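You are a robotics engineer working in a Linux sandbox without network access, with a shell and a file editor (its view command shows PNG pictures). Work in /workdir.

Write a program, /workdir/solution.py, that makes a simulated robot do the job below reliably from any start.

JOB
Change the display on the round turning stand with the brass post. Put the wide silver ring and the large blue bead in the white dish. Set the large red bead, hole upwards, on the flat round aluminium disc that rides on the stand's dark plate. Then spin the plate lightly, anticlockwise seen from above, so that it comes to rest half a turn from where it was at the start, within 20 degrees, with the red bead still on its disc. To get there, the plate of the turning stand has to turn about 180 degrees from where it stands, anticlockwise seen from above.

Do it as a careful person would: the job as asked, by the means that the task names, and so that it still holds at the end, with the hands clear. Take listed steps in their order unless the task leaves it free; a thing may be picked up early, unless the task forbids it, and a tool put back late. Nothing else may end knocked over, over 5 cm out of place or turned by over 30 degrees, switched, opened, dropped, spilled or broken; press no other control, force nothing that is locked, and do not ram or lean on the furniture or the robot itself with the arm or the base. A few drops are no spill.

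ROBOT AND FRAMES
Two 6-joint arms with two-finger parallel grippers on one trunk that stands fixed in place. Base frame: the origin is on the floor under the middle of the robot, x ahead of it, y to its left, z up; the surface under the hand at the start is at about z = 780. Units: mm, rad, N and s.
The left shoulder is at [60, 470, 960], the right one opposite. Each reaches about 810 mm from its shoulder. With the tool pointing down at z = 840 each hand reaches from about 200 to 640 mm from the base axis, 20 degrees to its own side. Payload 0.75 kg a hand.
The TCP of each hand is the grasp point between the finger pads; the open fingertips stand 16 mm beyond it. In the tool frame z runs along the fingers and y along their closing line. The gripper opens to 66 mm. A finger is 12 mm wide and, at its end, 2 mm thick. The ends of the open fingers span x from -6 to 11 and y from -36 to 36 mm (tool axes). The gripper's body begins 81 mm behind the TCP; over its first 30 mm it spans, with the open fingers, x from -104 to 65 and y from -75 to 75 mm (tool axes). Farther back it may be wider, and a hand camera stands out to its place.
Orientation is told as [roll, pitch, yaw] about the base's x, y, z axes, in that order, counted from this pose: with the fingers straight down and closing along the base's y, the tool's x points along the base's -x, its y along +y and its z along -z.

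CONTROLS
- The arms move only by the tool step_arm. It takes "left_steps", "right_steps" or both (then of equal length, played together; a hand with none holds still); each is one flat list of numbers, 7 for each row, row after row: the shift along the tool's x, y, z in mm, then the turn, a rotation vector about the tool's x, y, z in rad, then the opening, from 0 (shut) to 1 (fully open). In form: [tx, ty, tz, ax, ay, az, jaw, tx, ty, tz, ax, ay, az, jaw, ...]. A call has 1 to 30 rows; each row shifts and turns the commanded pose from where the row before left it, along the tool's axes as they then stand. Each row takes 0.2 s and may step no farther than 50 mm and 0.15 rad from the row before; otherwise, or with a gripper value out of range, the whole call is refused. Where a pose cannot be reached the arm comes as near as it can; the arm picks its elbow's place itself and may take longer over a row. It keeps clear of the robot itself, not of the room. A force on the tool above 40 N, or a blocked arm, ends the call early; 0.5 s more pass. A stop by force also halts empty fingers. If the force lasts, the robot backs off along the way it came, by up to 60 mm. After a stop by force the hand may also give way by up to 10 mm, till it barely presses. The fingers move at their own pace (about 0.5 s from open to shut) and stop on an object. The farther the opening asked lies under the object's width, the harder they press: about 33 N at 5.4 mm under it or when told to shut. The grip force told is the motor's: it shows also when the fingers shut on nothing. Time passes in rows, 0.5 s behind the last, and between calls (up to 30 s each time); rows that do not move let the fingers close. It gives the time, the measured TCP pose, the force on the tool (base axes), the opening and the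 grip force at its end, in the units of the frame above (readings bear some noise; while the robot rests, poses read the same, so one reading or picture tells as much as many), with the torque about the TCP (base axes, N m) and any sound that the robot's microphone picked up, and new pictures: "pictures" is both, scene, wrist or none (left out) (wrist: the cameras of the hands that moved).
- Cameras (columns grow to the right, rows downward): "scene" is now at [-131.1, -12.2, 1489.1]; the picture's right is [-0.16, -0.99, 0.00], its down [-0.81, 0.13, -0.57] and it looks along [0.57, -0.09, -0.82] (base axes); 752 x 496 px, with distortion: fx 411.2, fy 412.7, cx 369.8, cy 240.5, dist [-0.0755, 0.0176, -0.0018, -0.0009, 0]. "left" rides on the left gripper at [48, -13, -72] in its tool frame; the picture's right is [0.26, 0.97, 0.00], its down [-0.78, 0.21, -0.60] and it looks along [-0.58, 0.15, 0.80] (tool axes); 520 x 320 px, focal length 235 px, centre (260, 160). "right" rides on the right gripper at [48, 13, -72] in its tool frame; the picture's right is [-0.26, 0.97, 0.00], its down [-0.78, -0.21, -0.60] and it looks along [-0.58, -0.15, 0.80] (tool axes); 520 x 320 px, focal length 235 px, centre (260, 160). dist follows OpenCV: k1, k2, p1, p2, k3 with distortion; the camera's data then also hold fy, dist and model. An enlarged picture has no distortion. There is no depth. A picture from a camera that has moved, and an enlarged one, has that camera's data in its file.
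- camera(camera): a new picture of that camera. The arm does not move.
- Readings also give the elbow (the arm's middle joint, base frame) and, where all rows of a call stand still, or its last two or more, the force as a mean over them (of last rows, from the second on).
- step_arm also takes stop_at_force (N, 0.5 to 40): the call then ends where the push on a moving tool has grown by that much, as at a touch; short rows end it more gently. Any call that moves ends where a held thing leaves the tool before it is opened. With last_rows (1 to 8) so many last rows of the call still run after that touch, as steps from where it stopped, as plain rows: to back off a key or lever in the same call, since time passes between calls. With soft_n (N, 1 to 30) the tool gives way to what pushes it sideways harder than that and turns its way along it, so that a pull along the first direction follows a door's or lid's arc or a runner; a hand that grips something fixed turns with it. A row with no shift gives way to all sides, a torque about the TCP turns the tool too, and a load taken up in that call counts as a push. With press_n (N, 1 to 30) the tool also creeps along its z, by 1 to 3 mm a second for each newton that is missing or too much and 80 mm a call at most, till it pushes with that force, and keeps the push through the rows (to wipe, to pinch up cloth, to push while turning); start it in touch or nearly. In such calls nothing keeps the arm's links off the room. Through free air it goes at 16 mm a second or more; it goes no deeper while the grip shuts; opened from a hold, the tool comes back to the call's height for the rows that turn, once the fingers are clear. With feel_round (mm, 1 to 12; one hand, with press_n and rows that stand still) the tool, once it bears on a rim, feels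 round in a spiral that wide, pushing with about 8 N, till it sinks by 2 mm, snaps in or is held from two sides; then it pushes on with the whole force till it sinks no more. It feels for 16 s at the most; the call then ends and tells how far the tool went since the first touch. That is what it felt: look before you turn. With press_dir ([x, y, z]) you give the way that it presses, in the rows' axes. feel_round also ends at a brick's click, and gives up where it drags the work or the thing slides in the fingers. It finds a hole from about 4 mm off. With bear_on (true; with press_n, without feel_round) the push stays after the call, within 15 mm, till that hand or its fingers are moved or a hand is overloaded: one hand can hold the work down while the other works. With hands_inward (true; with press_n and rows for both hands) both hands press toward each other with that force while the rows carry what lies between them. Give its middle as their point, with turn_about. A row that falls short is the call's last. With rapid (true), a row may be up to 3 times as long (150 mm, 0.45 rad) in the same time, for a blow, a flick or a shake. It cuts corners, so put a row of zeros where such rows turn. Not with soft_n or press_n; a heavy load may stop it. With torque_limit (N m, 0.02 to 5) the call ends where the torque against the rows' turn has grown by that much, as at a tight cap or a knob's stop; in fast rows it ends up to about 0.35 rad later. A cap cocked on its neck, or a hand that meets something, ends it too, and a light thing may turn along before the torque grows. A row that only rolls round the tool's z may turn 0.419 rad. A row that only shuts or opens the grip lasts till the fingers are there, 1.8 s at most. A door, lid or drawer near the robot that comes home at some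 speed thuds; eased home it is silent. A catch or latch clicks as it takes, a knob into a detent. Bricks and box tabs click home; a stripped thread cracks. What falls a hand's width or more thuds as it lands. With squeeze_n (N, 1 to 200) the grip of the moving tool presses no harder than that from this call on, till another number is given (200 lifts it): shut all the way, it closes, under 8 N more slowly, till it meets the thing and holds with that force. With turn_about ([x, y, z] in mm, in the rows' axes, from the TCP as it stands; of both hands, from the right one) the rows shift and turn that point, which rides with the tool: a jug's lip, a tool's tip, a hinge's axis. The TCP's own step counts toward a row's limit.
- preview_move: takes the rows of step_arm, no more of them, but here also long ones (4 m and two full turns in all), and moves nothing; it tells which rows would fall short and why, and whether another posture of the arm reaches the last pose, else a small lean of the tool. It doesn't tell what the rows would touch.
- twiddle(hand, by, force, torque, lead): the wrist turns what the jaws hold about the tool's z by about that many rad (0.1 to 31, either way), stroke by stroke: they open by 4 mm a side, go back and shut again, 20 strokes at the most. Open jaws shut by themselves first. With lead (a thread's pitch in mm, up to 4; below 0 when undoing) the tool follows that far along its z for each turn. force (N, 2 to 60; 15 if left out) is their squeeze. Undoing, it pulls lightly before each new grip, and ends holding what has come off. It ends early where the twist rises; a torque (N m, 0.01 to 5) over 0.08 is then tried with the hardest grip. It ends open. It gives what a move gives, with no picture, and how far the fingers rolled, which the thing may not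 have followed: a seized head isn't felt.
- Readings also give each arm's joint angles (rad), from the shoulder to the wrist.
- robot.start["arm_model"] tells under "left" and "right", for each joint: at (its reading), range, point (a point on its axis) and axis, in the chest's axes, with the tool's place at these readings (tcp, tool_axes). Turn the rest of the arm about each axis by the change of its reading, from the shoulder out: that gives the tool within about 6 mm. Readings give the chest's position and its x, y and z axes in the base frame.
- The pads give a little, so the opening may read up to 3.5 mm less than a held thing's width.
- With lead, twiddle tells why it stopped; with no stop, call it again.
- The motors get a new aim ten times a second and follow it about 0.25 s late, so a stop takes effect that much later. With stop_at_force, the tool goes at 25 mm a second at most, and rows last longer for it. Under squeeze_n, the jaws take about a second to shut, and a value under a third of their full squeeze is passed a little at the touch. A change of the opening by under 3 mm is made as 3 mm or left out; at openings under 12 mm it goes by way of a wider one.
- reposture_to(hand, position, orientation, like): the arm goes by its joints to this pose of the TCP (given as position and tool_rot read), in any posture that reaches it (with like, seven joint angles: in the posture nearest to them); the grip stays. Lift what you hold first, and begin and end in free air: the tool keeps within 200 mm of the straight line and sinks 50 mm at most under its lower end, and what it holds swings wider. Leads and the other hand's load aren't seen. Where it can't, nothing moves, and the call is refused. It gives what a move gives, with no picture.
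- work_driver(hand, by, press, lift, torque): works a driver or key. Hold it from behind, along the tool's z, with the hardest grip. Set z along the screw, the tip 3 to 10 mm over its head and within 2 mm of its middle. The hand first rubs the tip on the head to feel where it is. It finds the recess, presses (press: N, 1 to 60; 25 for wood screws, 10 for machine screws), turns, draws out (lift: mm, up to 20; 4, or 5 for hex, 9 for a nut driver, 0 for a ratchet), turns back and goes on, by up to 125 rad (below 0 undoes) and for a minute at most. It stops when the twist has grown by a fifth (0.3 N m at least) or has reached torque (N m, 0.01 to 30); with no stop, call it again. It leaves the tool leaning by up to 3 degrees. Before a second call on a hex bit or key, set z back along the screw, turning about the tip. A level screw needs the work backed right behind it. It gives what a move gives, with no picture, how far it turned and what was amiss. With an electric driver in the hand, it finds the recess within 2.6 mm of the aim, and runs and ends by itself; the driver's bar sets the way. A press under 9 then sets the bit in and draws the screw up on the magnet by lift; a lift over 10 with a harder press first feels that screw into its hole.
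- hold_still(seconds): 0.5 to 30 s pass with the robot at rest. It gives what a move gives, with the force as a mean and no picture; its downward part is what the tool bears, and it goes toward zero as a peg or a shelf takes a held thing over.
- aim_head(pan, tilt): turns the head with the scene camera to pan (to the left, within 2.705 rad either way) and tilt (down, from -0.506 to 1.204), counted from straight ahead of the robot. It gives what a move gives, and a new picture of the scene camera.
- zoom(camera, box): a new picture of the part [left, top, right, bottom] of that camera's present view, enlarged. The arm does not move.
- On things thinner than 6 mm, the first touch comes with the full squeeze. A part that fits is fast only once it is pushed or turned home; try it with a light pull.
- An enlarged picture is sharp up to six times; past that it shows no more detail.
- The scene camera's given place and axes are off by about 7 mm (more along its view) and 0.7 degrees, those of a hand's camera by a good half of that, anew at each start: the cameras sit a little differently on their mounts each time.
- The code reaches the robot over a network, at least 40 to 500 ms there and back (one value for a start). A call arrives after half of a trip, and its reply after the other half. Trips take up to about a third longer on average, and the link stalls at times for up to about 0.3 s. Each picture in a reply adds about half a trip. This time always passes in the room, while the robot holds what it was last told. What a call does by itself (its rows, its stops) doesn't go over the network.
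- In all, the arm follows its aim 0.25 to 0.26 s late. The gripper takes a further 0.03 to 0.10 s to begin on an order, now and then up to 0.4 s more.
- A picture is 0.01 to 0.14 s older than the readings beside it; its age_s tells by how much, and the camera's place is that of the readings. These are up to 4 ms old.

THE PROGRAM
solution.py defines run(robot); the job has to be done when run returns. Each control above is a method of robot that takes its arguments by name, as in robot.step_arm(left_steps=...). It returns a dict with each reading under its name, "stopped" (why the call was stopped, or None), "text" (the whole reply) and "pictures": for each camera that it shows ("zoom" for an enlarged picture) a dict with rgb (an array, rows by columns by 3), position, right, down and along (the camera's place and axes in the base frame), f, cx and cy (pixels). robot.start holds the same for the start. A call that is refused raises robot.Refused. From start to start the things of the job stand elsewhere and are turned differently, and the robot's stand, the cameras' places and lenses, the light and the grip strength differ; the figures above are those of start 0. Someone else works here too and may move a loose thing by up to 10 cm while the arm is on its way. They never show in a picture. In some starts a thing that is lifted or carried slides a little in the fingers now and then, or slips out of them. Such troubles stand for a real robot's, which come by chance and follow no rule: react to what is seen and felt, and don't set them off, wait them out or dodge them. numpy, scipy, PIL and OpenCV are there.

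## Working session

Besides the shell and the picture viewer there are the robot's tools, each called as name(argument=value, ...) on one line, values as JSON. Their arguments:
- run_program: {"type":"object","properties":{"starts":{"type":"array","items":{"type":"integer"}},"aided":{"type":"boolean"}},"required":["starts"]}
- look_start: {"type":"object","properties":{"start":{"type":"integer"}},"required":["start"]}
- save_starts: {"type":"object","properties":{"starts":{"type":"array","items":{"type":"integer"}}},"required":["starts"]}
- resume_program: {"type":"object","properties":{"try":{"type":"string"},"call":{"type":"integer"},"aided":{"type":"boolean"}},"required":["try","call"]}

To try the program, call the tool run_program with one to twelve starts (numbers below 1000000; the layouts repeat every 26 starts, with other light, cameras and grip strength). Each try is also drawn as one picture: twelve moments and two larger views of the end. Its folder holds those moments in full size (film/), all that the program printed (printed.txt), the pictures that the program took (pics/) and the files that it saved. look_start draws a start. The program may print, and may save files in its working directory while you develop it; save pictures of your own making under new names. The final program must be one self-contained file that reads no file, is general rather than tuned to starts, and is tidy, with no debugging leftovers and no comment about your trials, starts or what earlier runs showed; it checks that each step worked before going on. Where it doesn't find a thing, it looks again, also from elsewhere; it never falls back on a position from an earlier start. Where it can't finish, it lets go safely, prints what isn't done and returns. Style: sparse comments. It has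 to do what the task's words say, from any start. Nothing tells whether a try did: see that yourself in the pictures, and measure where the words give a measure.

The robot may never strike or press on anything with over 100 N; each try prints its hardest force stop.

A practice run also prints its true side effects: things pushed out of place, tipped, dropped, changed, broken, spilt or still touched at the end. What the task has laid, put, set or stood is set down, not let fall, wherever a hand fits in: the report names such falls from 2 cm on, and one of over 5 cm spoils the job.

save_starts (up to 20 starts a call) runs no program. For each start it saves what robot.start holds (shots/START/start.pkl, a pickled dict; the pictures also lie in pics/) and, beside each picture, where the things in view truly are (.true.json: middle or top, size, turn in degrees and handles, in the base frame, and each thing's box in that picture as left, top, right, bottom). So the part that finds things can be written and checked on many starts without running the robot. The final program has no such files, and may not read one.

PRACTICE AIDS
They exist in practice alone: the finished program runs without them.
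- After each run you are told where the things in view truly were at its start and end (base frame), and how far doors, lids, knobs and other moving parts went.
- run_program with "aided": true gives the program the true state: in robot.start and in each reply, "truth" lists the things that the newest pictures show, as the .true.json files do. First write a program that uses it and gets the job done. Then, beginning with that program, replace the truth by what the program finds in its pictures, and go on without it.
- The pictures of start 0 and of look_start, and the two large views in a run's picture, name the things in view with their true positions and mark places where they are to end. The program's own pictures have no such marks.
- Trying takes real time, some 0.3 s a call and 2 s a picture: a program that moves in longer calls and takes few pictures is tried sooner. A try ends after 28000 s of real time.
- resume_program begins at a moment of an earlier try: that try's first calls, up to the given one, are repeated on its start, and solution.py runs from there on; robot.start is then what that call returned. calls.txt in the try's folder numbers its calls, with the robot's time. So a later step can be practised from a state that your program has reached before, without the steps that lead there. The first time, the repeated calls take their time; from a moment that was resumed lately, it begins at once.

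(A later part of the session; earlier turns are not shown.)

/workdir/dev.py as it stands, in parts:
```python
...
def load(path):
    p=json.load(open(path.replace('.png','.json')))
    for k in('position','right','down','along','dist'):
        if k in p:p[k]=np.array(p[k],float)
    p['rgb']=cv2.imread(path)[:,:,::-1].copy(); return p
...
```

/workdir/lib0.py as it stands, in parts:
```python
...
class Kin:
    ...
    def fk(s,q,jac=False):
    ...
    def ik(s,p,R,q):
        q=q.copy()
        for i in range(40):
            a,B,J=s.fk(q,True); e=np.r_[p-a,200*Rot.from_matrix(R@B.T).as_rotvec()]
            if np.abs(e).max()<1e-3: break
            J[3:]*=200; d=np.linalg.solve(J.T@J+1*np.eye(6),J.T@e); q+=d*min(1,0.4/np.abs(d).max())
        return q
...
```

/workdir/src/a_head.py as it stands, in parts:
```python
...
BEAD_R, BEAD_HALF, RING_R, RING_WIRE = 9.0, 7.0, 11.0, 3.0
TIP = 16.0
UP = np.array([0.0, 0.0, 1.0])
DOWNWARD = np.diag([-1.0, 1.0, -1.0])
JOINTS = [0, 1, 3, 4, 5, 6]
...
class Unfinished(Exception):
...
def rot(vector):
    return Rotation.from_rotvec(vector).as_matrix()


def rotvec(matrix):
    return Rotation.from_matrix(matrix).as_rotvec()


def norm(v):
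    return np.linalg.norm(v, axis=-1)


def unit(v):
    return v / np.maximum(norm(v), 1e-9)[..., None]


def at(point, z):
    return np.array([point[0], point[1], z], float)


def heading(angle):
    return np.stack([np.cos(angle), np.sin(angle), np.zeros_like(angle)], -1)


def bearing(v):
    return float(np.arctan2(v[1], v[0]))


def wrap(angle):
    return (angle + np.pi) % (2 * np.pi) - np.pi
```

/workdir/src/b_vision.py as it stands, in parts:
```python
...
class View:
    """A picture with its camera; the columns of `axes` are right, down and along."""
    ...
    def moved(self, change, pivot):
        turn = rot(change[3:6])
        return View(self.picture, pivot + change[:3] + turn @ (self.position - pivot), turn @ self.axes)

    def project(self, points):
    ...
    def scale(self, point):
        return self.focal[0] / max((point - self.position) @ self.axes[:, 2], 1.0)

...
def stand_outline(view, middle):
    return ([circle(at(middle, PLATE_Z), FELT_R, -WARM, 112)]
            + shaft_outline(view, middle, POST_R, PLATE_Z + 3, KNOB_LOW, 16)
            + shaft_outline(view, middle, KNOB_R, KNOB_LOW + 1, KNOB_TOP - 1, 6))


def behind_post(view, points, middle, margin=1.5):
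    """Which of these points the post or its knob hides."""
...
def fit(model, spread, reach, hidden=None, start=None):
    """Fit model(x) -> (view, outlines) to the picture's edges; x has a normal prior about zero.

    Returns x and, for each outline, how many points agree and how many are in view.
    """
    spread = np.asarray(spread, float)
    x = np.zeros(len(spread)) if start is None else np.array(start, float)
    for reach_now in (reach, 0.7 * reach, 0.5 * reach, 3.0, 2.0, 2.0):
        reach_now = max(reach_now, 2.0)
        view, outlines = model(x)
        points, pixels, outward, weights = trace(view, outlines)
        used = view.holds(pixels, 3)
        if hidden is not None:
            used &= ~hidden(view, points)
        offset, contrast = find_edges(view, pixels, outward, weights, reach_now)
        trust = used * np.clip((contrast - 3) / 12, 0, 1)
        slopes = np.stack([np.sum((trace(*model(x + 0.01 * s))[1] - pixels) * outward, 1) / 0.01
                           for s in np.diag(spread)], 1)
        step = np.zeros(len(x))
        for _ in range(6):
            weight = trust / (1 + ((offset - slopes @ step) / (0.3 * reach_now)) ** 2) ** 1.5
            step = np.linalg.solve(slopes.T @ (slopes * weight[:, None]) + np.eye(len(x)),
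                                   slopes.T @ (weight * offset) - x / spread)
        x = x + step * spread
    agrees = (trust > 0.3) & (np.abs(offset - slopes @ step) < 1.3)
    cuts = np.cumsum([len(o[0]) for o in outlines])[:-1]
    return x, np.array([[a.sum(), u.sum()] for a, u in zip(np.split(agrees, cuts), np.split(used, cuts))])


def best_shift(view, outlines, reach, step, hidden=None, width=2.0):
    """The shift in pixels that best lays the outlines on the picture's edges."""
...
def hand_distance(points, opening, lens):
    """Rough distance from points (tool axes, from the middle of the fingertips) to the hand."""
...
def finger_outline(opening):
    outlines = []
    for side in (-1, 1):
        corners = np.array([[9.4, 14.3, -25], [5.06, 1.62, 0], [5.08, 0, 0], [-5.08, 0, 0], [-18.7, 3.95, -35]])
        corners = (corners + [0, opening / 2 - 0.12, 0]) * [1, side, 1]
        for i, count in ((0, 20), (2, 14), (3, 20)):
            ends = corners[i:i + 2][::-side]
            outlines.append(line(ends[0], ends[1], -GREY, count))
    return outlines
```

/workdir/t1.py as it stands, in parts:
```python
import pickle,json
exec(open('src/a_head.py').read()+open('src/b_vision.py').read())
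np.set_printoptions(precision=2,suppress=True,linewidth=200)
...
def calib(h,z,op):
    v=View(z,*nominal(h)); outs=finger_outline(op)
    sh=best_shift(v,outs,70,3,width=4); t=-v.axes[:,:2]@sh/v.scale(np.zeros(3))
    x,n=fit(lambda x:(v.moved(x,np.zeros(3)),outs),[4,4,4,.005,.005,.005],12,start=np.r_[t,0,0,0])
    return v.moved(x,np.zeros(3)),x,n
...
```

View /workdir/pics/a.png

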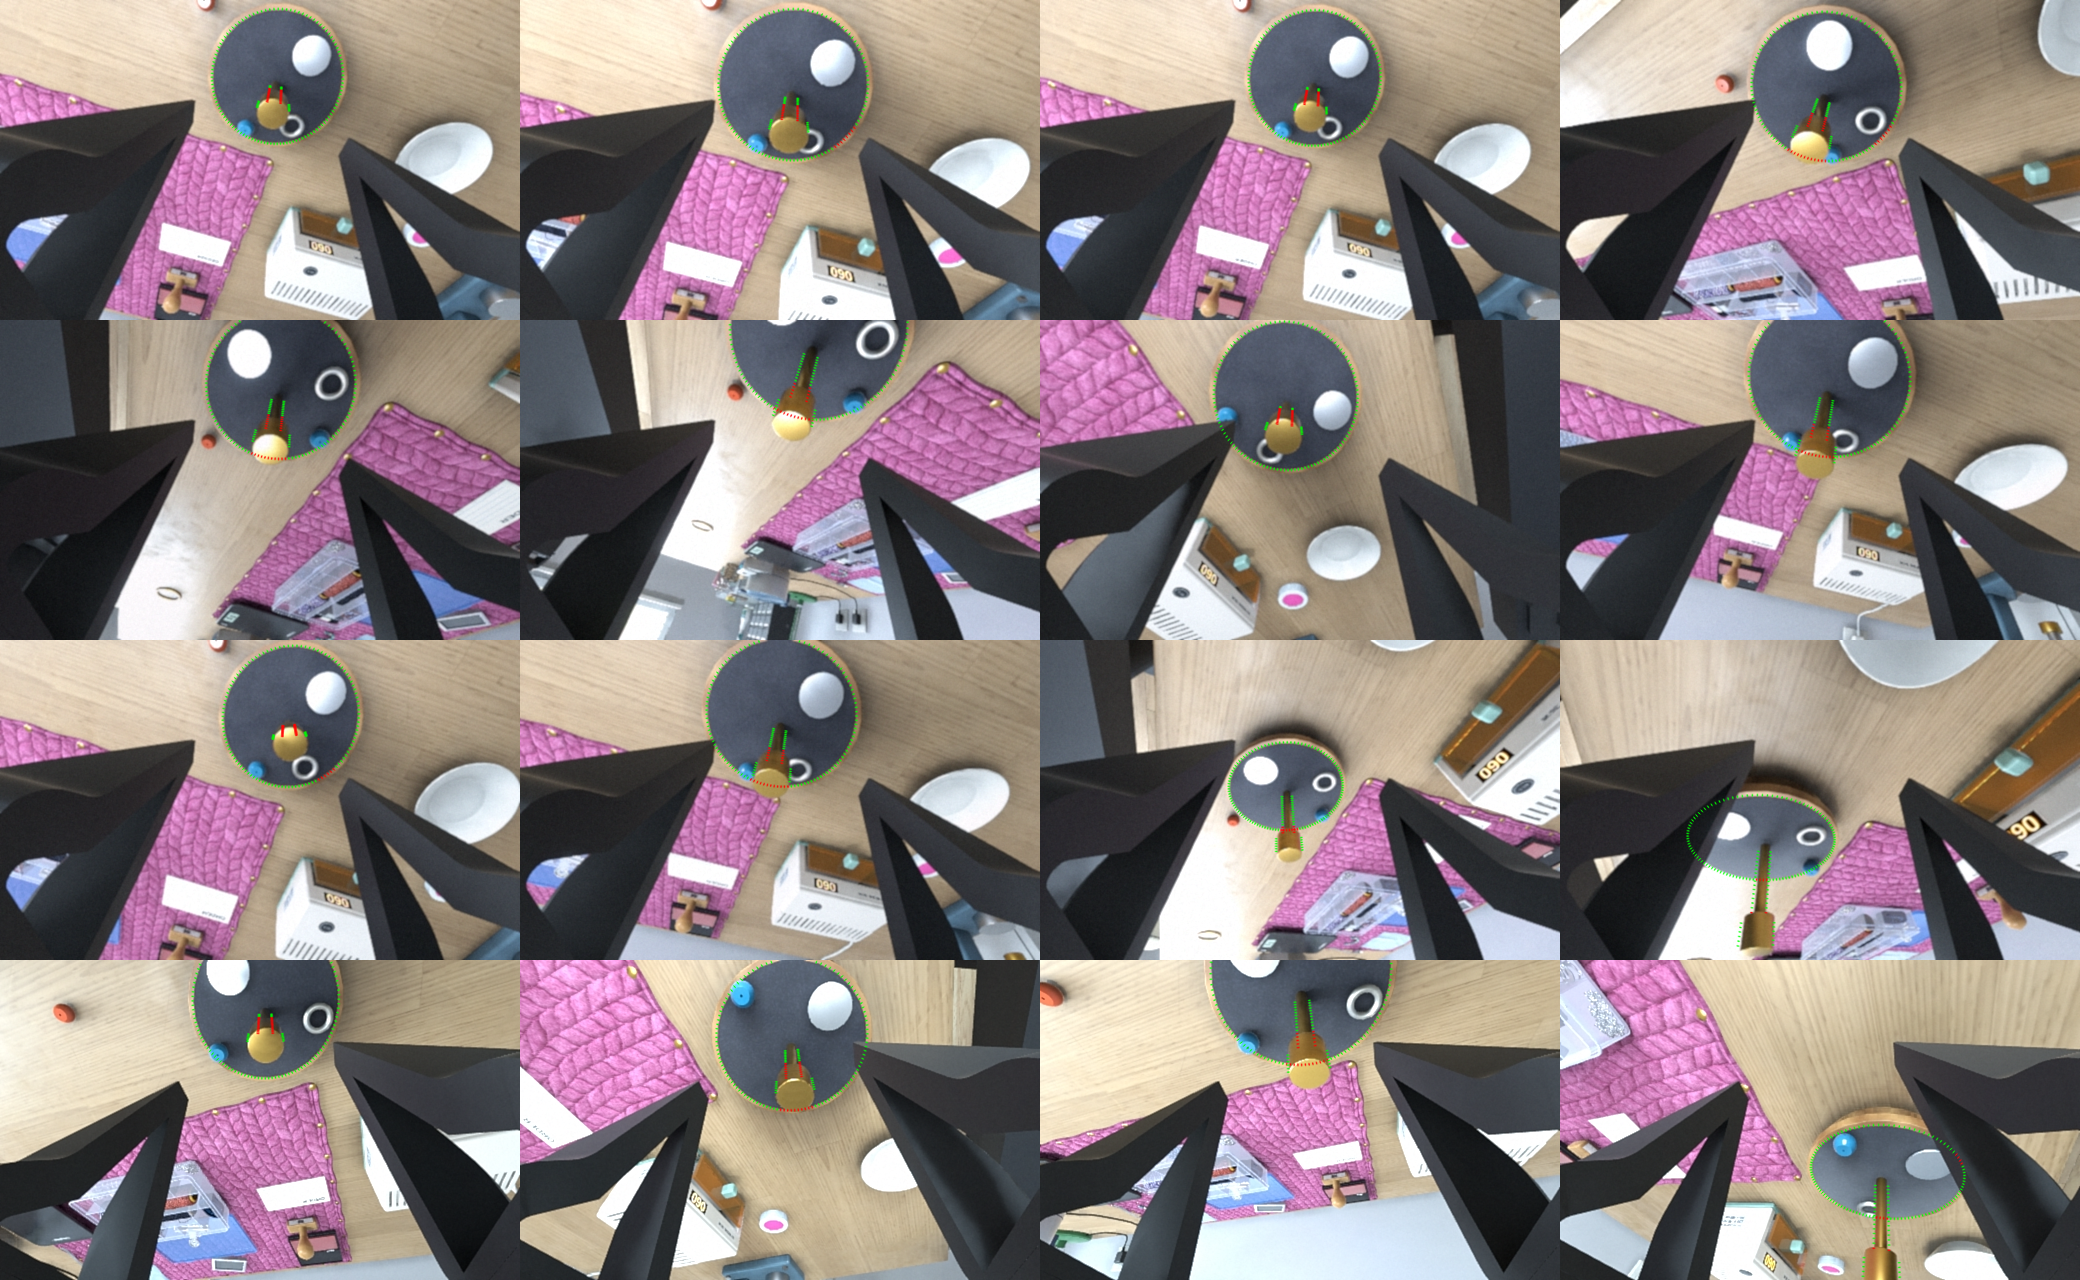

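```bash
cd /workdir; sed -i 's/ends = corners\[i:i + 2\]\[::-side\]/ends = corners[i:i + 2][::side]/' src/b_vision.py; python3 t1.py | grep -v -E "^    (2|9) "
```

```text
0 left [ 0.5  -4.93  0.1 ] [-0.19  0.03  0.02] [86 86]
    0 [ 1.02  0.81  0.55 -0.    1.78  1.02] [-11.99  -1.04  10.04] [-5.81  4.96  0.02] [110 112] [17 18]
    1 [ 1.02  0.79  0.7  -0.    1.66  1.02] [-11.21  -1.98   9.45] [-5.73  5.11 -0.03] [109 112] [24 24]
    3 [ 0.99  0.67  0.93 -0.    1.57  0.2 ] [-7.44  1.31  8.47] [-5.86  5.28 -0.43] [92 96] [26 30]
    4 [ 0.98  0.67  0.89 -0.    1.59 -0.52] [-4.52  2.18  8.58] [-5.68  5.41 -0.27] [79 82] [26 30]
    5 [ 0.91  0.5   1.25  0.19  1.19 -0.64] [ 0.91  2.56 12.7 ] [-6.06  5.34  0.06] [54 57] [30 34]
    6 [ 1.02  0.78  0.68 -0.01  1.68  1.82] [-9.8 -5.5  9.4] [-5.44  4.88 -0.13] [99 99] [15 16]
    7 [ 1.15  0.62  1.05 -0.28  1.38  1.19] [-8.21 -1.08  2.57] [-4.18  7.47 -0.06] [66 75] [ 5 34]
    8 [0.97 1.01 0.24 0.09 1.95 1.  ] [-3.82 -9.32 29.31] [-8.5   3.16  0.02] [112 112] [12 12]
    10 [ 0.98  0.22  1.6  -0.17  1.24 -0.55] [0.99 5.81 5.16] [-5.59  5.27  0.6 ] [101 105] [30 38]
    11 [ 0.89  0.31  1.76 -0.18  0.94 -0.58] [7.05 3.29 0.98] [-6.08  4.59  2.13] [71 77] [21 42]
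0 right [ 1.14 -4.52  0.  ] [0.15 0.08 0.12] [87 87]
    0 [ 1.02  0.8   0.56 -0.    1.77  1.02] [-2.76 -5.31  2.58] [-1.58  1.39 -0.11] [81 83] [18 20]
    1 [ 1.02  0.81  0.7  -0.    1.65  1.02] [-2.41 -5.21  2.13] [-1.6   1.37 -0.11] [69 71] [22 24]
    3 [0.99 0.67 0.93 0.   1.57 0.19] [-3.24 -8.97  1.97] [-1.25  1.16 -0.01] [85 87] [27 30]
    4 [ 0.98  0.67  0.89 -0.01  1.59 -0.52] [ -0.24 -10.     2.46] [-1.57  1.22 -0.05] [99 99] [30 30]
    5 [ 0.91  0.5   1.25  0.19  1.19 -0.64] [-0.72 -9.8  -0.76] [-1.07  0.65  0.01] [67 67] [35 36]
    6 [ 1.02  0.78  0.67 -0.01  1.69  1.82] [-2.17 -1.81  2.21] [-1.66  1.01 -0.04] [73 76] [15 20]
    7 [ 1.15  0.62  1.05 -0.28  1.39  1.19] [-1.67 -5.51  0.54] [-2.35  1.18 -0.29] [59 59] [31 34]
    8 [0.97 1.03 0.21 0.09 1.96 1.  ] [-2.76 -6.59  7.71] [-0.44  0.66 -0.01] [83 85] [12 12]
    10 [ 0.98  0.22  1.6  -0.18  1.24 -0.54] [ -2.83 -10.54   1.74] [-2.05  1.19  0.11] [103 103] [38 38]
    11 [ 0.89  0.31  1.76 -0.2   0.94 -0.57] [ -1.9  -11.01   0.57] [-2.16  1.08  0.64] [108 108] [27 31]
4 left [ 3.04  0.63 -1.49] [-0.1  -0.08 -0.17] [91 91]
    0 [1.02 0.81 0.54 0.   1.79 1.01] [-3.33 11.66  5.18] [1.79 2.39 0.2 ] [82 85] [17 18]
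    1 [1.02 0.82 0.69 0.   1.66 1.01] [-2.07 11.02  4.76] [1.75 2.83 0.21] [70 71] [21 24]
    3 [ 0.99  0.67  0.94 -0.    1.56  0.2 ] [-2.71 14.94  4.52] [1.24 2.89 0.18] [86 86] [28 30]
    4 [ 0.98  0.67  0.89 -0.    1.59 -0.52] [ 0.32 15.79  5.43] [1.63 3.09 0.08] [96 97] [19 30]
    5 [ 0.91  0.5   1.25  0.19  1.19 -0.64] [-0.48 14.79  1.36] [1.27 2.21 0.01] [72 73] [32 36]
    6 [ 1.02  0.78  0.68 -0.01  1.68  1.81] [-1.91  6.43  4.96] [2.48 2.36 0.13] [75 75] [15 16]
    7 [ 1.15  0.63  1.04 -0.28  1.39  1.19] [-2.56 12.07  0.25] [3.11 1.72 0.61] [58 61] [26 34]
    8 [0.97 1.   0.25 0.09 1.95 1.  ] [-6.07 17.63 -1.43] [ 2.41  3.43 -0.02] [80 81] [12 12]
    10 [ 0.98  0.23  1.59 -0.17  1.24 -0.54] [-3.72 17.39  2.86] [2.12 2.75 0.03] [104 104] [20 38]
    11 [ 0.89  0.31  1.76 -0.19  0.95 -0.57] [-1.82 17.91  1.35] [ 2.31  2.68 -0.61] [100 108] [19 31]
4 right [-4.47  0.24 -3.46] [ 0.51  0.1  -0.14] [97 97]
    0 [1.02 0.81 0.55 0.   1.78 1.01] [-4.2  -0.96  2.29] [-0.59 -0.51 -0.02] [75 79] [14 18]
    1 [1.02 0.81 0.7  0.   1.66 1.01] [-4.82 -0.48  1.63] [-0.84 -0.92 -0.01] [60 65] [21 24]
    3 [ 0.99  0.68  0.91 -0.    1.58  0.19] [-1.05 -5.21  2.16] [-0.43 -0.26 -0.06] [68 71] [24 28]
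    4 [ 0.98  0.68  0.88 -0.    1.59 -0.52] [ 1.97 -6.12  2.3 ] [-0.34 -0.01 -0.14] [81 84] [28 28]
    5 [ 0.91  0.5   1.25  0.19  1.18 -0.64] [ 1.18 -6.53  0.06] [-0.17  1.08 -0.07] [61 61] [34 34]
    6 [ 1.02  0.78  0.68 -0.    1.68  1.81] [-1.89  1.5   2.18] [-0.76 -0.46  0.03] [69 73] [13 18]
    7 [ 1.15  0.62  1.04 -0.28  1.39  1.19] [-5.58 -1.72  0.42] [ 0.32 -1.11 -0.08] [52 56] [29 34]
    8 [0.97 0.96 0.33 0.08 1.9  1.  ] [-3.24 -1.2   2.36] [-0.71 -0.28 -0.  ] [73 77] [12 12]
    10 [ 0.98  0.22  1.6  -0.18  1.23 -0.54] [ 3.28 -7.76  3.15] [ 0.03 -0.33 -1.32] [102 102] [35 38]
    11 [ 0.89  0.31  1.76 -0.2   0.94 -0.57] [ 4.83 -6.95  0.85] [ 0.27  0.32 -1.43] [84 95] [26 38]
6 left [-3.39 -1.89 -2.73] [-0.37 -0.13 -0.06] [94 94]
    0 [1.02 0.81 0.56 0.   1.77 1.02] [-3.17  0.2   3.33] [ 0.   -0.76  0.01] [79 79] [14 20]
    1 [1.02 0.81 0.72 0.   1.64 1.02] [-5.17 -0.31  1.75] [ 0.21 -1.48 -0.01] [64 64] [24 26]
    3 [ 0.99  0.67  0.94 -0.    1.56  0.19] [-2.48  3.87  2.56] [-0.38 -0.84 -0.06] [70 70] [27 30]
    4 [ 0.98  0.67  0.89 -0.    1.58 -0.52] [1.1  3.96 2.91] [-0.09 -0.15  0.08] [77 79] [19 28]
    5 [ 0.91  0.5   1.25  0.19  1.19 -0.64] [-0.18  5.37  0.64] [-0.34  0.04 -0.  ] [60 60] [31 34]
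    6 [1.02 0.78 0.68 0.   1.68 1.81] [-3.73 -4.24  2.33] [ 0.8  -1.36 -0.09] [76 76] [22 22]
    7 [ 1.15  0.62  1.05 -0.28  1.39  1.19] [-4.64 -0.5   2.23] [-0.48 -1.15 -0.03] [57 57] [27 34]
    8 [0.97 0.98 0.28 0.09 1.92 1.  ] [-3.84 -0.64  2.98] [ 0.22 -1.01  0.01] [80 80] [11 12]
    10 [ 0.98  0.22  1.6  -0.18  1.23 -0.53] [1.15 5.91 4.24] [-0.28 -0.38  0.65] [96 99] [38 38]
    11 [ 0.9   0.3   1.77 -0.2   0.94 -0.56] [1.79 5.1  1.44] [-0.57 -0.17  0.53] [83 91] [37 41]
6 right [-0.79  1.78 -1.14] [ 0.37 -0.15 -0.21] [91 91]
    0 [1.01 0.82 0.54 0.   1.78 1.01] [-2.05 -1.58  1.88] [-2.44 -2.91 -0.03] [74 74] [17 22]
    1 [1.02 0.82 0.7  0.   1.66 1.02] [-1.1  -1.73  1.35] [-2.51 -3.01 -0.03] [55 57] [21 28]
    3 [ 0.99  0.68  0.91 -0.    1.58  0.2 ] [ 1.   -5.68  1.66] [-2.27 -2.59 -0.19] [70 70] [30 30]
    4 [ 0.98  0.68  0.89  0.    1.58 -0.52] [ 3.85 -6.72  1.82] [-2.6  -1.96 -0.24] [90 90] [26 28]
    5 [ 0.91  0.5   1.25  0.2   1.19 -0.64] [ 1.44 -7.49 -3.1 ] [-2.47 -1.09 -0.09] [66 66] [33 34]
    6 [1.02 0.78 0.68 0.   1.68 1.81] [0.72 1.84 1.26] [-2.97 -3.    0.04] [71 74] [11 24]
    7 [ 1.15  0.62  1.04 -0.27  1.39  1.18] [ 0.89 -0.21  3.58] [-1.29 -2.91 -0.01] [51 54] [25 34]
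    8 [0.97 0.98 0.29 0.09 1.92 1.  ] [ -5.71  -8.18 -10.87] [-4.7  -1.32  0.  ] [71 71] [10 16]
    10 [ 0.98  0.23  1.59 -0.17  1.24 -0.54] [ 2.74 -7.    3.44] [-2.16 -2.05 -1.15] [94 97] [32 38]
    11 [ 0.89  0.3   1.77 -0.18  0.94 -0.58] [ 1.23 -5.55  2.06] [-2.23 -1.34 -0.38] [ 90 100] [28 34]
```

```bash
cd /workdir; python3 - <<'E'
import re
s=open('src/b_vision.py').read()
s=s.replace('''    Returns x and, for each outline, how many points agree and how many are in view.
''','''    Returns x, its covariance and, for each outline, how many points agree and how many are in view.
''')
s=s.replace('''            step = np.linalg.solve(slopes.T @ (slopes * weight[:, None]) + np.eye(len(x)),
                                   slopes.T @ (weight * offset) - x / spread)
''','''            information = slopes.T @ (slopes * weight[:, None]) + np.eye(len(x))
            step = np.linalg.solve(information, slopes.T @ (weight * offset) - x / spread)
''')
s=s.replace('''    return x, np.array([[a.sum(), u.sum()] for a, u in zip(np.split(agrees, cuts), np.split(used, cuts))])
''','''    counts = np.array([[a.sum(), u.sum()] for a, u in zip(np.split(agrees, cuts), np.split(used, cuts))])
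    return x, np.linalg.inv(information) * np.outer(spread, spread), counts
''')
open('src/b_vision.py','w').write(s)
s=open('t1.py').read().replace('x,n=fit','x,_,n=fit').replace('[46,','[44,');open('t1.py','w').write(s)
E
cat > t2.py <<'E'
from t1 import *
from lib0 import Kin
import sys
walk=float(sys.argv[1]); verbose=len(sys.argv)>2
allin=[]
for s in (0,4,6):
    D=pickle.load(open(f'runs/006_start{s}/e3.pkl','rb')); C=D['truth']['plate of the turning stand']
    for h in('left','right'):
        K=Kin(D['start']['arm_model'][h],np.array(D['start']['chest position']))
        op,_,_,z=D[h+'_f'][1]; cv,x,n=calib(h,z,op)
        S=np.zeros(12);P=np.diag(np.r_[[.02,.03,.04,.05,.05,.04],8,8,5,1,1,1]**2)
        def true(q,S):
            p,R=K.fk(q+S[:6]); return p+R@(S[9:]+[4,0,16])+S[6:9],R
        for i,((p,R),q,pic,qc) in enumerate(D[h]):
            q=K.ik(p,R,q); P=P+np.diag(np.r_[[walk]*6,[walk*100]*3,0,0,0]**2); L=np.linalg.cholesky(P)
            def vw(S): t,Rt=true(q,S); return View(pic,t+Rt@cv.position,Rt@cv.axes)
            def hid(view,P):
                Rt=view.axes@cv.axes.T; loc=(P-view.position)@Rt; dep=np.array([0,-8,-18,-30,-45,-60.])
                pts=cv.position+loc[:,None]*((dep-cv.position[2])/np.maximum(loc[:,2:],1e-3))[...,None]
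                return (hand_distance(pts,66,cv.position)[1].min(1)<1.5)|behind_post(view,P,C)
            def model(x): u=vw(S+L@x); return u,stand_outline(u,C)
            v=vw(S); sh=best_shift(v,stand_outline(v,C)[:1],45 if i==0 else 16,2,hid,2.5)
            G=np.stack([(vw(S+L[:,k]*.01).project(C)-v.project(C))/.01 for k in range(12)],1)
            x,cov,n=fit(model,np.ones(12),8,hid,G.T@np.linalg.solve(G@G.T+np.eye(2),sh))
            a,b=true(q,S),true(q,S+L@x); S=S+L@x;P=L@cov@L.T
            inn=np.r_[b[0]-a[0],np.degrees(rotvec(b[1]@a[1].T))]
            if i>0: allin.append(inn)
            if verbose and s!=4: print('   ',i,inn,n[0],n[1:].sum(0),'lag',(q-qc)*1000)
        print(s,h,np.degrees(S[:6]),S[6:])
print(np.sqrt((np.array(allin)**2).mean(0)))
E
python3 t2.py 0.002 v; python3 t2.py 0.0005|tail -1; python3 t2.py 0.005 | tail -1
```

```text
    0 [-9.63 -1.75  9.57 -5.56  4.46 -0.2 ] [110 112] [18 20] lag [  2.41   0.4  -27.6   -2.26  11.74  -0.13]
    1 [ 2.08  0.34 -0.09 -0.11  0.39  0.3 ] [110 112] [24 24] lag [  3.19   7.52 -13.89  -2.63  10.63   0.99]
    2 [-0.23  0.16  0.31 -0.02  0.17 -0.  ] [110 112] [19 20] lag [  4.14  -0.7  -14.66  -3.95   8.29   1.31]
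    3 [ 1.02  0.93 -0.52  0.05  0.21  0.94] [92 95] [25 30] lag [ 4.16 31.18 -8.14 -3.36  6.18  8.09]
    4 [-0.02  0.75 -0.02  0.06  0.11 -0.01] [80 82] [25 30] lag [ 4.1   3.46 -3.47 -2.47  4.36 10.06]
    5 [ 0.16  0.7  -0.28  0.05  0.12  0.41] [51 55] [30 34] lag [  6.37  27.45  -5.98 -10.78   6.32  14.53]
    6 [-0.01 -1.48  0.74 -0.22 -0.15  0.19] [99 99] [14 14] lag [ 1.7  -7.61 -1.   -4.16  4.5   0.22]
    7 [-0.64 -0.41  0.62 -0.08 -0.01  0.01] [74 78] [30 34] lag [ 3.26 28.49 -4.86 -2.69  7.27  1.28]
    8 [ 6.69 -8.72  7.41 -1.9  -0.63 -1.07] [ 43 112] [11 12] lag [  78.14  -41.08   16.05 -154.35  -98.47   21.88]
    9 [-3.41  4.78 -5.61  1.28  0.64 -0.47] [81 85] [30 32] lag [  94.88 -155.17  378.17 -177.4  -266.23   99.74]
    10 [ 4.37  0.22  2.97 -0.24 -0.26  1.86] [104 108] [29 38] lag [ 110.35  -93.09  197.69 -169.83 -190.02  159.24]
    11 [ 0.61  0.93 -1.64  0.26  0.11  0.01] [50 80] [ 8 42] lag [  71.89  -80.2   124.35 -182.77 -173.76  174.55]
0 left [-1.86 -3.07  4.99  7.64 -4.51  1.35] [ 5.96  2.97  3.51 -1.45  1.54 -0.85]
    0 [-0.15 -5.46  2.32 -1.5   0.95 -0.17] [81 83] [20 20] lag [-0.04 -8.29  1.94 -2.4   2.54 -0.52]
    1 [ 1.22  0.26 -0.46 -0.06  0.24 -0.19] [69 71] [24 24] lag [ -0.14  26.1  -14.44  -0.62  10.28  -0.28]
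    2 [-0.16  0.17  0.35  0.04  0.02 -0.  ] [81 83] [17 20] lag [ 0.53 -7.01  5.67 -2.6  -0.23  0.02]
    3 [-0.49 -0.92 -0.28 -0.03  0.11  0.75] [85 87] [27 30] lag [  3.24  35.31 -11.77  -1.07   7.25   6.15]
    4 [ 0.46 -0.36  0.26  0.02 -0.09  0.17] [99 99] [30 30] lag [ 7.54  3.18  5.71 -4.96 -0.22  7.49]
    5 [ 1.16 -0.03 -0.03  0.04 -0.45  1.34] [68 68] [33 34] lag [ 4.81 29.26 -6.91 -8.05  5.06  6.97]
    6 [-0.77  0.4   0.08 -0.    0.02  0.12] [74 76] [15 20] lag [  2.05  -0.32 -10.47  -5.37  10.07  -0.58]
    7 [-0.44 -0.02  0.03 -0.05  0.05  0.11] [59 59] [31 34] lag [ 1.29 33.58 -8.34 -3.71  8.6   8.64]
    8 [ 1.75  0.    4.14  0.54 -0.21  0.27] [83 85] [ 7 12] lag [  80.92  -38.46   22.07 -157.79  -98.19   21.23]
    9 [-1.19 -0.03 -3.44 -0.38  0.3   0.22] [66 66] [24 32] lag [  96.67 -151.53  360.54 -179.46 -263.49  103.54]
    10 [ 0.78 -0.88  0.39 -0.02 -0.07 -0.29] [104 104] [38 38] lag [ 119.24  -93.75  198.29 -179.45 -190.09  170.63]
    11 [ 0.1   0.14 -0.6  -0.12 -0.03  0.09] [107 108] [27 31] lag [  75.7   -80.15  125.87 -194.21 -176.09  182.53]
0 right [-0.44 -0.72  0.34  0.16  2.33 -2.8 ] [ 4.68  4.02 -3.14  0.83 -0.05 -0.46]
4 left [-0.69  2.12 -2.68  1.04  4.2  -3.23] [ 1.44  7.78  8.46  0.99 -1.97  0.32]
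4 right [-0.14 -0.06  0.24 -0.22  0.36  3.47] [ 0.36  0.15  2.28  0.15  0.87 -0.25]
    0 [-0.02  0.12  3.24  0.03 -1.02 -0.04] [79 79] [18 20] lag [-0.34 -2.16 -9.53  1.16  4.16 -2.11]
    1 [-0.92 -0.02 -1.25  0.12 -0.22 -0.11] [64 64] [23 26] lag [-0.76 28.66 -7.8   0.82  4.37 -2.86]
    2 [ 0.24 -0.05  0.86 -0.13  0.07  0.03] [79 79] [18 20] lag [-0.32 -5.02 11.11 -0.   -6.09 -2.33]
    3 [ 0.9   0.51  0.02 -0.12  0.39 -0.09] [70 70] [24 28] lag [ 3.59 25.32  1.82 -2.83 -5.19  5.58]
    4 [-0.27 -0.49 -0.01 -0.03  0.21  0.32] [76 78] [17 28] lag [ 6.2  -3.01  3.69 -4.46 -0.91  9.14]
    5 [-0.8   0.34 -0.51  0.08  0.63  1.77] [59 59] [29 34] lag [ 3.89 26.13 -5.72 -6.5   3.   10.53]
    6 [ 1.11  0.64  0.23  0.03 -0.08  0.25] [75 75] [15 18] lag [  1.34 -10.62   4.23  -0.2   -2.82  -6.67]
    7 [-0.48 -1.08  0.48  0.02 -0.06 -0.18] [57 57] [32 34] lag [-1.18 27.99 -7.1   0.9   6.83 -0.61]
    8 [ 0.51  0.05  0.01 -0.01 -0.07  0.05] [81 81] [ 6 12] lag [  78.87  -42.16   11.11 -154.36 -101.57   25.34]
    9 [-0.58  0.01 -0.31  0.02  0.06 -0.  ] [61 61] [27 32] lag [  95.39 -158.54  365.47 -180.67 -270.53  100.15]
    10 [-0.57  1.22  0.6   0.    0.1  -0.11] [ 96 100] [38 38] lag [ 117.61  -95.87  201.33 -179.58 -196.73  172.1 ]
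    11 [ 0.03  0.46 -0.75  0.03  0.13  0.16] [84 92] [39 41] lag [  79.29  -89.11  132.16 -195.03 -179.5   190.26]
6 left [-0.02 -0.19  0.3  -0.35 -0.28  1.78] [-0.74  0.78  2.31 -0.33 -0.88 -0.15]
    0 [ 2.73 -1.77  1.99 -2.38 -2.66 -0.02] [74 74] [14 20] lag [ -3.82   5.99 -21.82   2.16  12.43  -3.36]
    1 [ 0.13 -0.02 -0.7  -0.06 -0.14 -0.2 ] [56 58] [20 28] lag [ -2.27  39.04 -18.31   1.39  13.08  -2.43]
    2 [-0.33  0.12  0.47  0.03 -0.04  0.01] [75 75] [15 22] lag [-1.71  0.67 -2.62  1.73  3.   -1.36]
    3 [ 1.05 -0.66 -0.37  0.09  0.32 -0.4 ] [70 70] [28 28] lag [  5.19  41.1  -27.08  -0.59  18.73   9.08]
    4 [-0.5  -0.18 -0.19 -0.06  0.26 -0.34] [90 90] [26 28] lag [ 2.44  8.46 -1.69  1.01 -0.44 10.46]
    5 [-0.94 -0.24 -0.55 -0.08  0.64 -1.79] [64 65] [33 34] lag [ 3.14 29.61 -9.38 -2.02  6.3   8.16]
    6 [ 1.52 -0.1   0.77  0.12 -0.17 -0.37] [70 73] [ 7 22] lag [ 1.24 -4.   -2.31  1.22  2.92 -0.62]
    7 [-0.55  1.11  0.41  0.04 -0.05  0.11] [51 53] [25 34] lag [ -1.7   35.62 -19.2    5.97  15.36  -2.42]
    8 [ -6.3   -6.44 -11.64  -1.95   0.72  -1.02] [69 71] [11 16] lag [  76.68  -34.46    5.4  -146.57  -92.39   31.39]
    9 [ 2.44  3.75  9.24  1.34 -1.04 -0.37] [57 58] [29 32] lag [  91.44 -152.32  360.14 -170.98 -264.14   95.25]
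    10 [-5.88 -2.48 -4.67 -0.7   0.69  1.59] [93 96] [32 38] lag [ 115.59  -90.43  189.56 -169.25 -180.76  170.03]
    11 [-1.02 -1.03  0.84  0.15  0.1   0.04] [90 99] [25 34] lag [  74.53  -85.    136.17 -181.59 -179.63  174.53]
6 right [ 1.05  3.45 -3.61 -3.56  2.04  2.98] [-5.99 -7.38 12.81  0.36  3.34  1.13]
[1.84 1.87 2.72 0.47 0.33 0.68]
[0.67 0.49 0.47 0.06 0.18 0.53]
[1.75 2.14 3.92 0.63 0.45 0.61]
```

```bash
cd /workdir; python3 - <<'E'
s=open('src/a_head.py').read()
s=s.replace('''    return Rotation.from_rotvec(vector).as_matrix()
''','''    return cv2.Rodrigues(np.asarray(vector, float))[0]
''')
s=s.replace('''TIP = 16.0
''','''TIP = np.array([4.0, 0.0, 16.0])
''')
open('src/a_head.py','w').write(s)
E
cat > src/c_hand.py <<'E'
# ---------------------------------------------------------------- arms
# A pose is (x, y, z, pitch, roll, side): the middle of the fingertips, the hand's lean toward its
# camera and across that, and the compass angle at which the camera sits.

def attitude(pose):
    return rot(UP * pose[5]) @ rot([0, pose[3], 0]) @ rot([pose[4], 0, 0]) @ np.diag([1.0, -1.0, -1.0])


def backed(pose, distance):
    return pose - np.r_[attitude(pose)[:, 2] * distance, 0, 0, 0]


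def raised(pose, height):
    return np.r_[pose[:2], max(height, pose[2]), pose[3:]]


def between(start, end, step=20.0, turn=0.11):
    count = max(norm(end[:3] - start[:3]) / step, norm(end[3:] - start[3:]) / turn, 1)
    return list(np.linspace(start, end, int(np.ceil(count)) + 1)[1:])


class Chain:
    def __init__(self, model, chest):
        self.zero, self.limits = np.array(model["at"])[JOINTS], np.array(model["range"])[JOINTS]
        self.points, self.axes = np.array(model["point"])[JOINTS] + chest, unit(np.array(model["axis"])[JOINTS])
        self.tcp, self.tool = np.array(model["tcp"]) + chest, rot(rotvec(np.array(model["tool_axes"]).T))

    def forward(self, joints):
        turn, shift, points, axes = np.eye(3), np.zeros(3), [], []
        for axis, point, angle in zip(self.axes, self.points, joints - self.zero):
            points.append(turn @ point + shift)
            axes.append(turn @ axis)
            step = rot(axis * angle)
            shift, turn = shift + turn @ (point - step @ point), turn @ step
        tcp = turn @ self.tcp + shift
        return tcp, turn @ self.tool, np.vstack([np.cross(axes, tcp - points).T, 200 * np.transpose(axes)])

    def inverse(self, tcp, tool, joints):
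        for _ in range(40):
            place, turn, slopes = self.forward(joints)
            miss = np.r_[tcp - place, 200 * cv2.Rodrigues(tool @ turn.T)[0][:, 0]]
            if norm(miss) < 0.005:
                return joints
            step = np.linalg.solve(slopes.T @ slopes + np.eye(6), slopes.T @ miss)
            joints = joints + step * min(1, 0.3 / np.abs(step).max())
        return None


class Hand:
    """An arm whose true pose is estimated: joint offsets, a shift of its base and one of its fingertips."""

    def __init__(self, robot, name):
        self.robot, self.name, self.sign = robot, name, 1 if name == "left" else -1
        self.chain = Chain(robot.start["arm_model"][name], np.array(robot.start["chest position"]))
        self.shoulder = self.chain.points[1]
        self.errors = np.zeros(12)
        self.doubt = np.diag(np.r_[0.02, 0.03, 0.04, 0.05, 0.05, 0.04, 9, 9, 5, 1, 1, 1] ** 2)
        self.lags = np.array([[-1, -8, -9, -4, -4, -2], [4, 28, 4, 3, 7, 7]]) / 1000
        along, right = unit(np.array([-0.5773, 0.1535 * self.sign, 0.802])), np.array([0.257 * self.sign, 0.9664, 0])
        self.lens = np.array([48.0, -13.0 * self.sign, -71.7]) - TIP
        self.lens_axes = np.column_stack([right, np.cross(along, right), along])
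        self.jaw, self.lens_known, self.oriented = 66.0, False, False
        self.read(robot.start)
        self.command, self.ways = self.joints, np.zeros(6)

    def read(self, reply):
        tool = Rotation.from_euler("xyz", reply[self.name + "_tool_rot"]).as_matrix() @ DOWNWARD
        coarse = np.array(reply[self.name + "_joint angles"])[JOINTS]
        slopes = self.chain.forward(coarse)
        miss = np.r_[reply[self.name + "_position"] - slopes[0], 200 * rotvec(tool @ slopes[1].T)]
        self.joints = coarse + np.linalg.solve(slopes[2].T @ slopes[2] + 400 * np.eye(6), slopes[2].T @ miss)
        self.opening = reply[self.name + "_opening"]

    def frame(self, errors=None):
        errors = self.errors if errors is None else errors
        tcp, tool, _ = self.chain.forward(self.joints + errors[:6])
        return tcp + errors[6:9] + tool @ (TIP + errors[9:]), tool

    def pose(self):
        tip, tool = self.frame()
        side, pitch, roll = Rotation.from_matrix(tool @ np.diag([1.0, -1.0, -1.0])).as_euler("ZYX")
        guess = np.pi + self.sign * (self.joints[5] - self.joints[0])
        return np.r_[tip, pitch, roll, guess + wrap(side - guess)]

    def joints_for(self, pose, seed=None):
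        """The joint readings that bring the fingertips to this pose, or None."""
        if seed is None:
            waist = -self.sign * bearing(pose[:3] - self.shoulder)
            seed = np.array([waist, 0.5, 1.3, 0.0, 1.3, waist + self.sign * (pose[5] - np.pi)])
        tool = attitude(pose)
        tcp = pose[:3] - self.errors[6:9] - tool @ (TIP + self.errors[9:])
        joints = self.chain.inverse(tcp, tool, seed + self.errors[:6])
        if joints is None:
            return None
        joints = joints - self.errors[:6]
        room = np.minimum(joints - self.chain.limits[:, 0], self.chain.limits[:, 1] - joints)
        return joints if room.min() > 0.06 and joints[2] > 0.42 and joints[4] > 0.15 else None

    def step(self, rows, **options):
        reply = self.robot.step_arm(**{self.name + "_steps": [float(v) for row in rows for v in row]}, **options)
        self.read(reply)
        return reply

    def rows_to(self, command):
        (start, tool, _), (end, goal, _) = self.chain.forward(self.command), self.chain.forward(command)
        turn = rotvec(tool.T @ goal)
        count = int(max(norm(end - start) / 48, norm(turn) / 0.145)) + 1
        self.command = command
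        return [np.r_[(tool @ rot(turn * i / count)).T @ (end - start) / count, turn / count, self.jaw / 66]
                for i in range(count)]

    def move(self, *poses, step=20.0, rest=1):
        """Follow straight lines through the poses, leading each joint by its friction. False if stopped."""
        path = [self.pose()]
        for pose in poses:
            path += between(path[-1], pose, step)
        first, last, rows, driven = self.joints, self.joints, [], np.zeros(6, bool)
        goals = [first]
        for pose in path[1:]:
            goals.append(self.joints_for(pose, goals[-1]))
            if goals[-1] is None:
                raise Unfinished("a pose is out of reach")
        for goal in goals[1:]:
            going = np.abs(goal - last) > 0.0007
            self.ways = np.where(going, np.sign(goal - last), self.ways)
            last, driven = np.where(going, goal, last), driven | going
            rows += self.rows_to(np.where(going, goal - np.where(self.ways > 0, *self.lags), self.command))
        rows += [np.r_[np.zeros(6), self.jaw / 66]] * rest
        for begin in range(0, len(rows), 30):
            if self.step(rows[begin:begin + 30])["stopped"]:
                self.command, self.ways = self.joints, np.zeros(6)
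                return False
        stuck = np.abs(self.joints - first) < 0.4 * np.minimum(np.abs(last - first), 0.01)
        seen = self.joints - self.command + stuck * np.clip(self.joints - last, -0.004, 0.004)
        for index, way in enumerate((1, -1)):
            self.lags[index] = np.where(driven & (self.ways == way), seen, self.lags[index])
        travel = np.abs(np.diff(goals, axis=0)).sum()
        self.doubt = self.doubt + np.diag(np.r_[[0.0007] * 6, [0.2] * 3, 0, 0, 0] ** 2) * (0.1 + min(travel, 3))
        return True

    def settle(self, pose, within=1.0, tries=4):
        for _ in range(tries):
            if not self.move(pose, step=10.0):
                return False
            if norm(self.pose()[:3] - pose[:3]) < within:
                break
        return True

    def set_jaw(self, width, **options):
        self.jaw = width
        return self.step([np.r_[np.zeros(6), width / 66]] * 2, **options)

    def snap(self):
        reply = self.robot.camera(camera=self.name)
        self.read(reply if self.name + "_position" in reply else self.robot.hold_still(seconds=0.5))
        return reply["pictures"][self.name]

    def view(self, picture, errors=None):
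        tip, tool = self.frame(errors)
        return View(picture, tip + tool @ self.lens, tool @ self.lens_axes)

    def hides(self, view, points):
        """Which of these points the fingers hide from the hand's camera."""
        rays = (points - view.position) @ view.axes @ self.lens_axes.T
        depths = np.array([0.0, -4, -10, -18, -30, -45, -60]) - self.lens[2]
        passing = self.lens + rays[:, None] * np.minimum(depths / np.maximum(rays[:, 2:], 1e-3), 1)[..., None]
        return hand_distance(passing, self.opening, self.lens)[1].min(axis=1) < 1.2

    def find_lens(self):
        """Place the camera on the hand by the outline of the fingertips."""
        self.set_jaw(46.0)
        picture = self.robot.zoom(camera=self.name, box=[150, 50, 370, 185])["pictures"]["zoom"]
        view, outlines, origin = View(picture, self.lens, self.lens_axes), finger_outline(self.opening), np.zeros(3)
        shift = -view.axes[:, :2] @ best_shift(view, outlines, 72, 3, width=4) / view.scale(origin)
        change, _, counts = fit(lambda x: (view.moved(x, origin), outlines), [4, 4, 4, 0.005, 0.005, 0.005], 12,
                                start=np.r_[shift, 0, 0, 0])
        self.lens_known = counts[:, 0].sum() > max(0.75 * counts[:, 1].sum(), 50) and counts[:, 0].min() > 2
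        if self.lens_known:
            found = view.moved(change, origin)
            self.lens, self.lens_axes = found.position, found.axes
        return self.lens_known


E
cat > build.py <<'E'
import sys
parts=['a_head','b_vision','c_hand']+sys.argv[1:]
open('solution.py','w').write(''.join(open(f'src/{p}.py').read() for p in parts).rstrip()+'\n')
E
cat > src/x_knob.py <<'E'
def look(hand,C,first=False):
    pic=hand.snap(); L=np.linalg.cholesky(hand.doubt)
    hid=lambda v,P: hand.hides(v,P)|behind_post(v,P,C)
    def model(x): u=hand.view(pic,hand.errors+L@x); return u,stand_outline(u,C)
    v=hand.view(pic); sh=best_shift(v,stand_outline(v,C)[:1],45 if first else 16,2,hid,2.5)
    G=np.stack([(hand.view(pic,hand.errors+L[:,k]*.01).project(C)-v.project(C))/.01 for k in range(12)],1)
    x,cov,n=fit(model,np.ones(12),8,hid,G.T@np.linalg.solve(G@G.T+np.eye(2),sh))
    a=hand.pose(); hand.errors=hand.errors+L@x; hand.doubt=L@cov@L.T
    print('look',hand.pose()-a,n[0],n[1:].sum(0))
def plate(r): return [t['now'] for t in r['truth'] if t['name'].startswith('plate')]
def run(robot):
    np.set_printoptions(precision=2,suppress=True,linewidth=200)
    T={t['name']:np.array(t['centre']) for t in robot.start['truth']}; C=at(T['plate of the turning stand'],812)
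    H=[Hand(robot,n) for n in('left','right')]
    print(robot.camera(camera='left')['text'])
    for h in H: h.move(np.array([280,h.sign*340,960,0.3,0,np.pi])); print(h.find_lens(),h.lens)
    h=H[1]
    for k,(d,side,pitch) in enumerate([((-30,-50,150),4.3,0.1),((-20,-10,130),3.3,0.1),((0,0,112),3.14,0)]):
        p=np.r_[C+d,pitch,0,side]; h.move(p); print('err',h.pose()-p,h.lags*1000); look(h,C,k==0)
    def grip(side):
        p=np.r_[C+[0,0,112]+4*heading(np.array(side)),0,0,side]; h.set_jaw(44); h.move(p)
        for z in(108,98,88,78):
            p[2]=812+z
            for i in range(3):
                h.move(p,step=10); print('  err',z,h.pose()-p,h.lags[0]*1000,h.lags[1]*1000)
                if norm((h.pose()-p)[:3])<1:break
            if z==108: look(h,C)
        r=h.set_jaw(0,squeeze_n=10,pictures='both'); print(r['right_opening'],r['right_finger_force'],plate(r),r['stopped'])
        return p
    def watch():
        for i in range(5):
            r=robot.hold_still(seconds=0.5); print('   ',r['clock'],plate(r))
    for w in (0.1,0.2,0.4):
        p=grip(2.2)
        r=h.step([[0,0,0,0,0,-w,0]]*3+[[0,0,0,0,0,-w,44/66]]*3); h.jaw=44; h.command=h.command+[0,0,0,0,0,-6*w]
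        print('spin',w,r['clock'],plate(r),r['stopped'],h.joints-h.command); watch()
        p=h.pose();p[2]+=35;h.move(p)
E
python3 build.py x_knob
```

```text
(no output)
```

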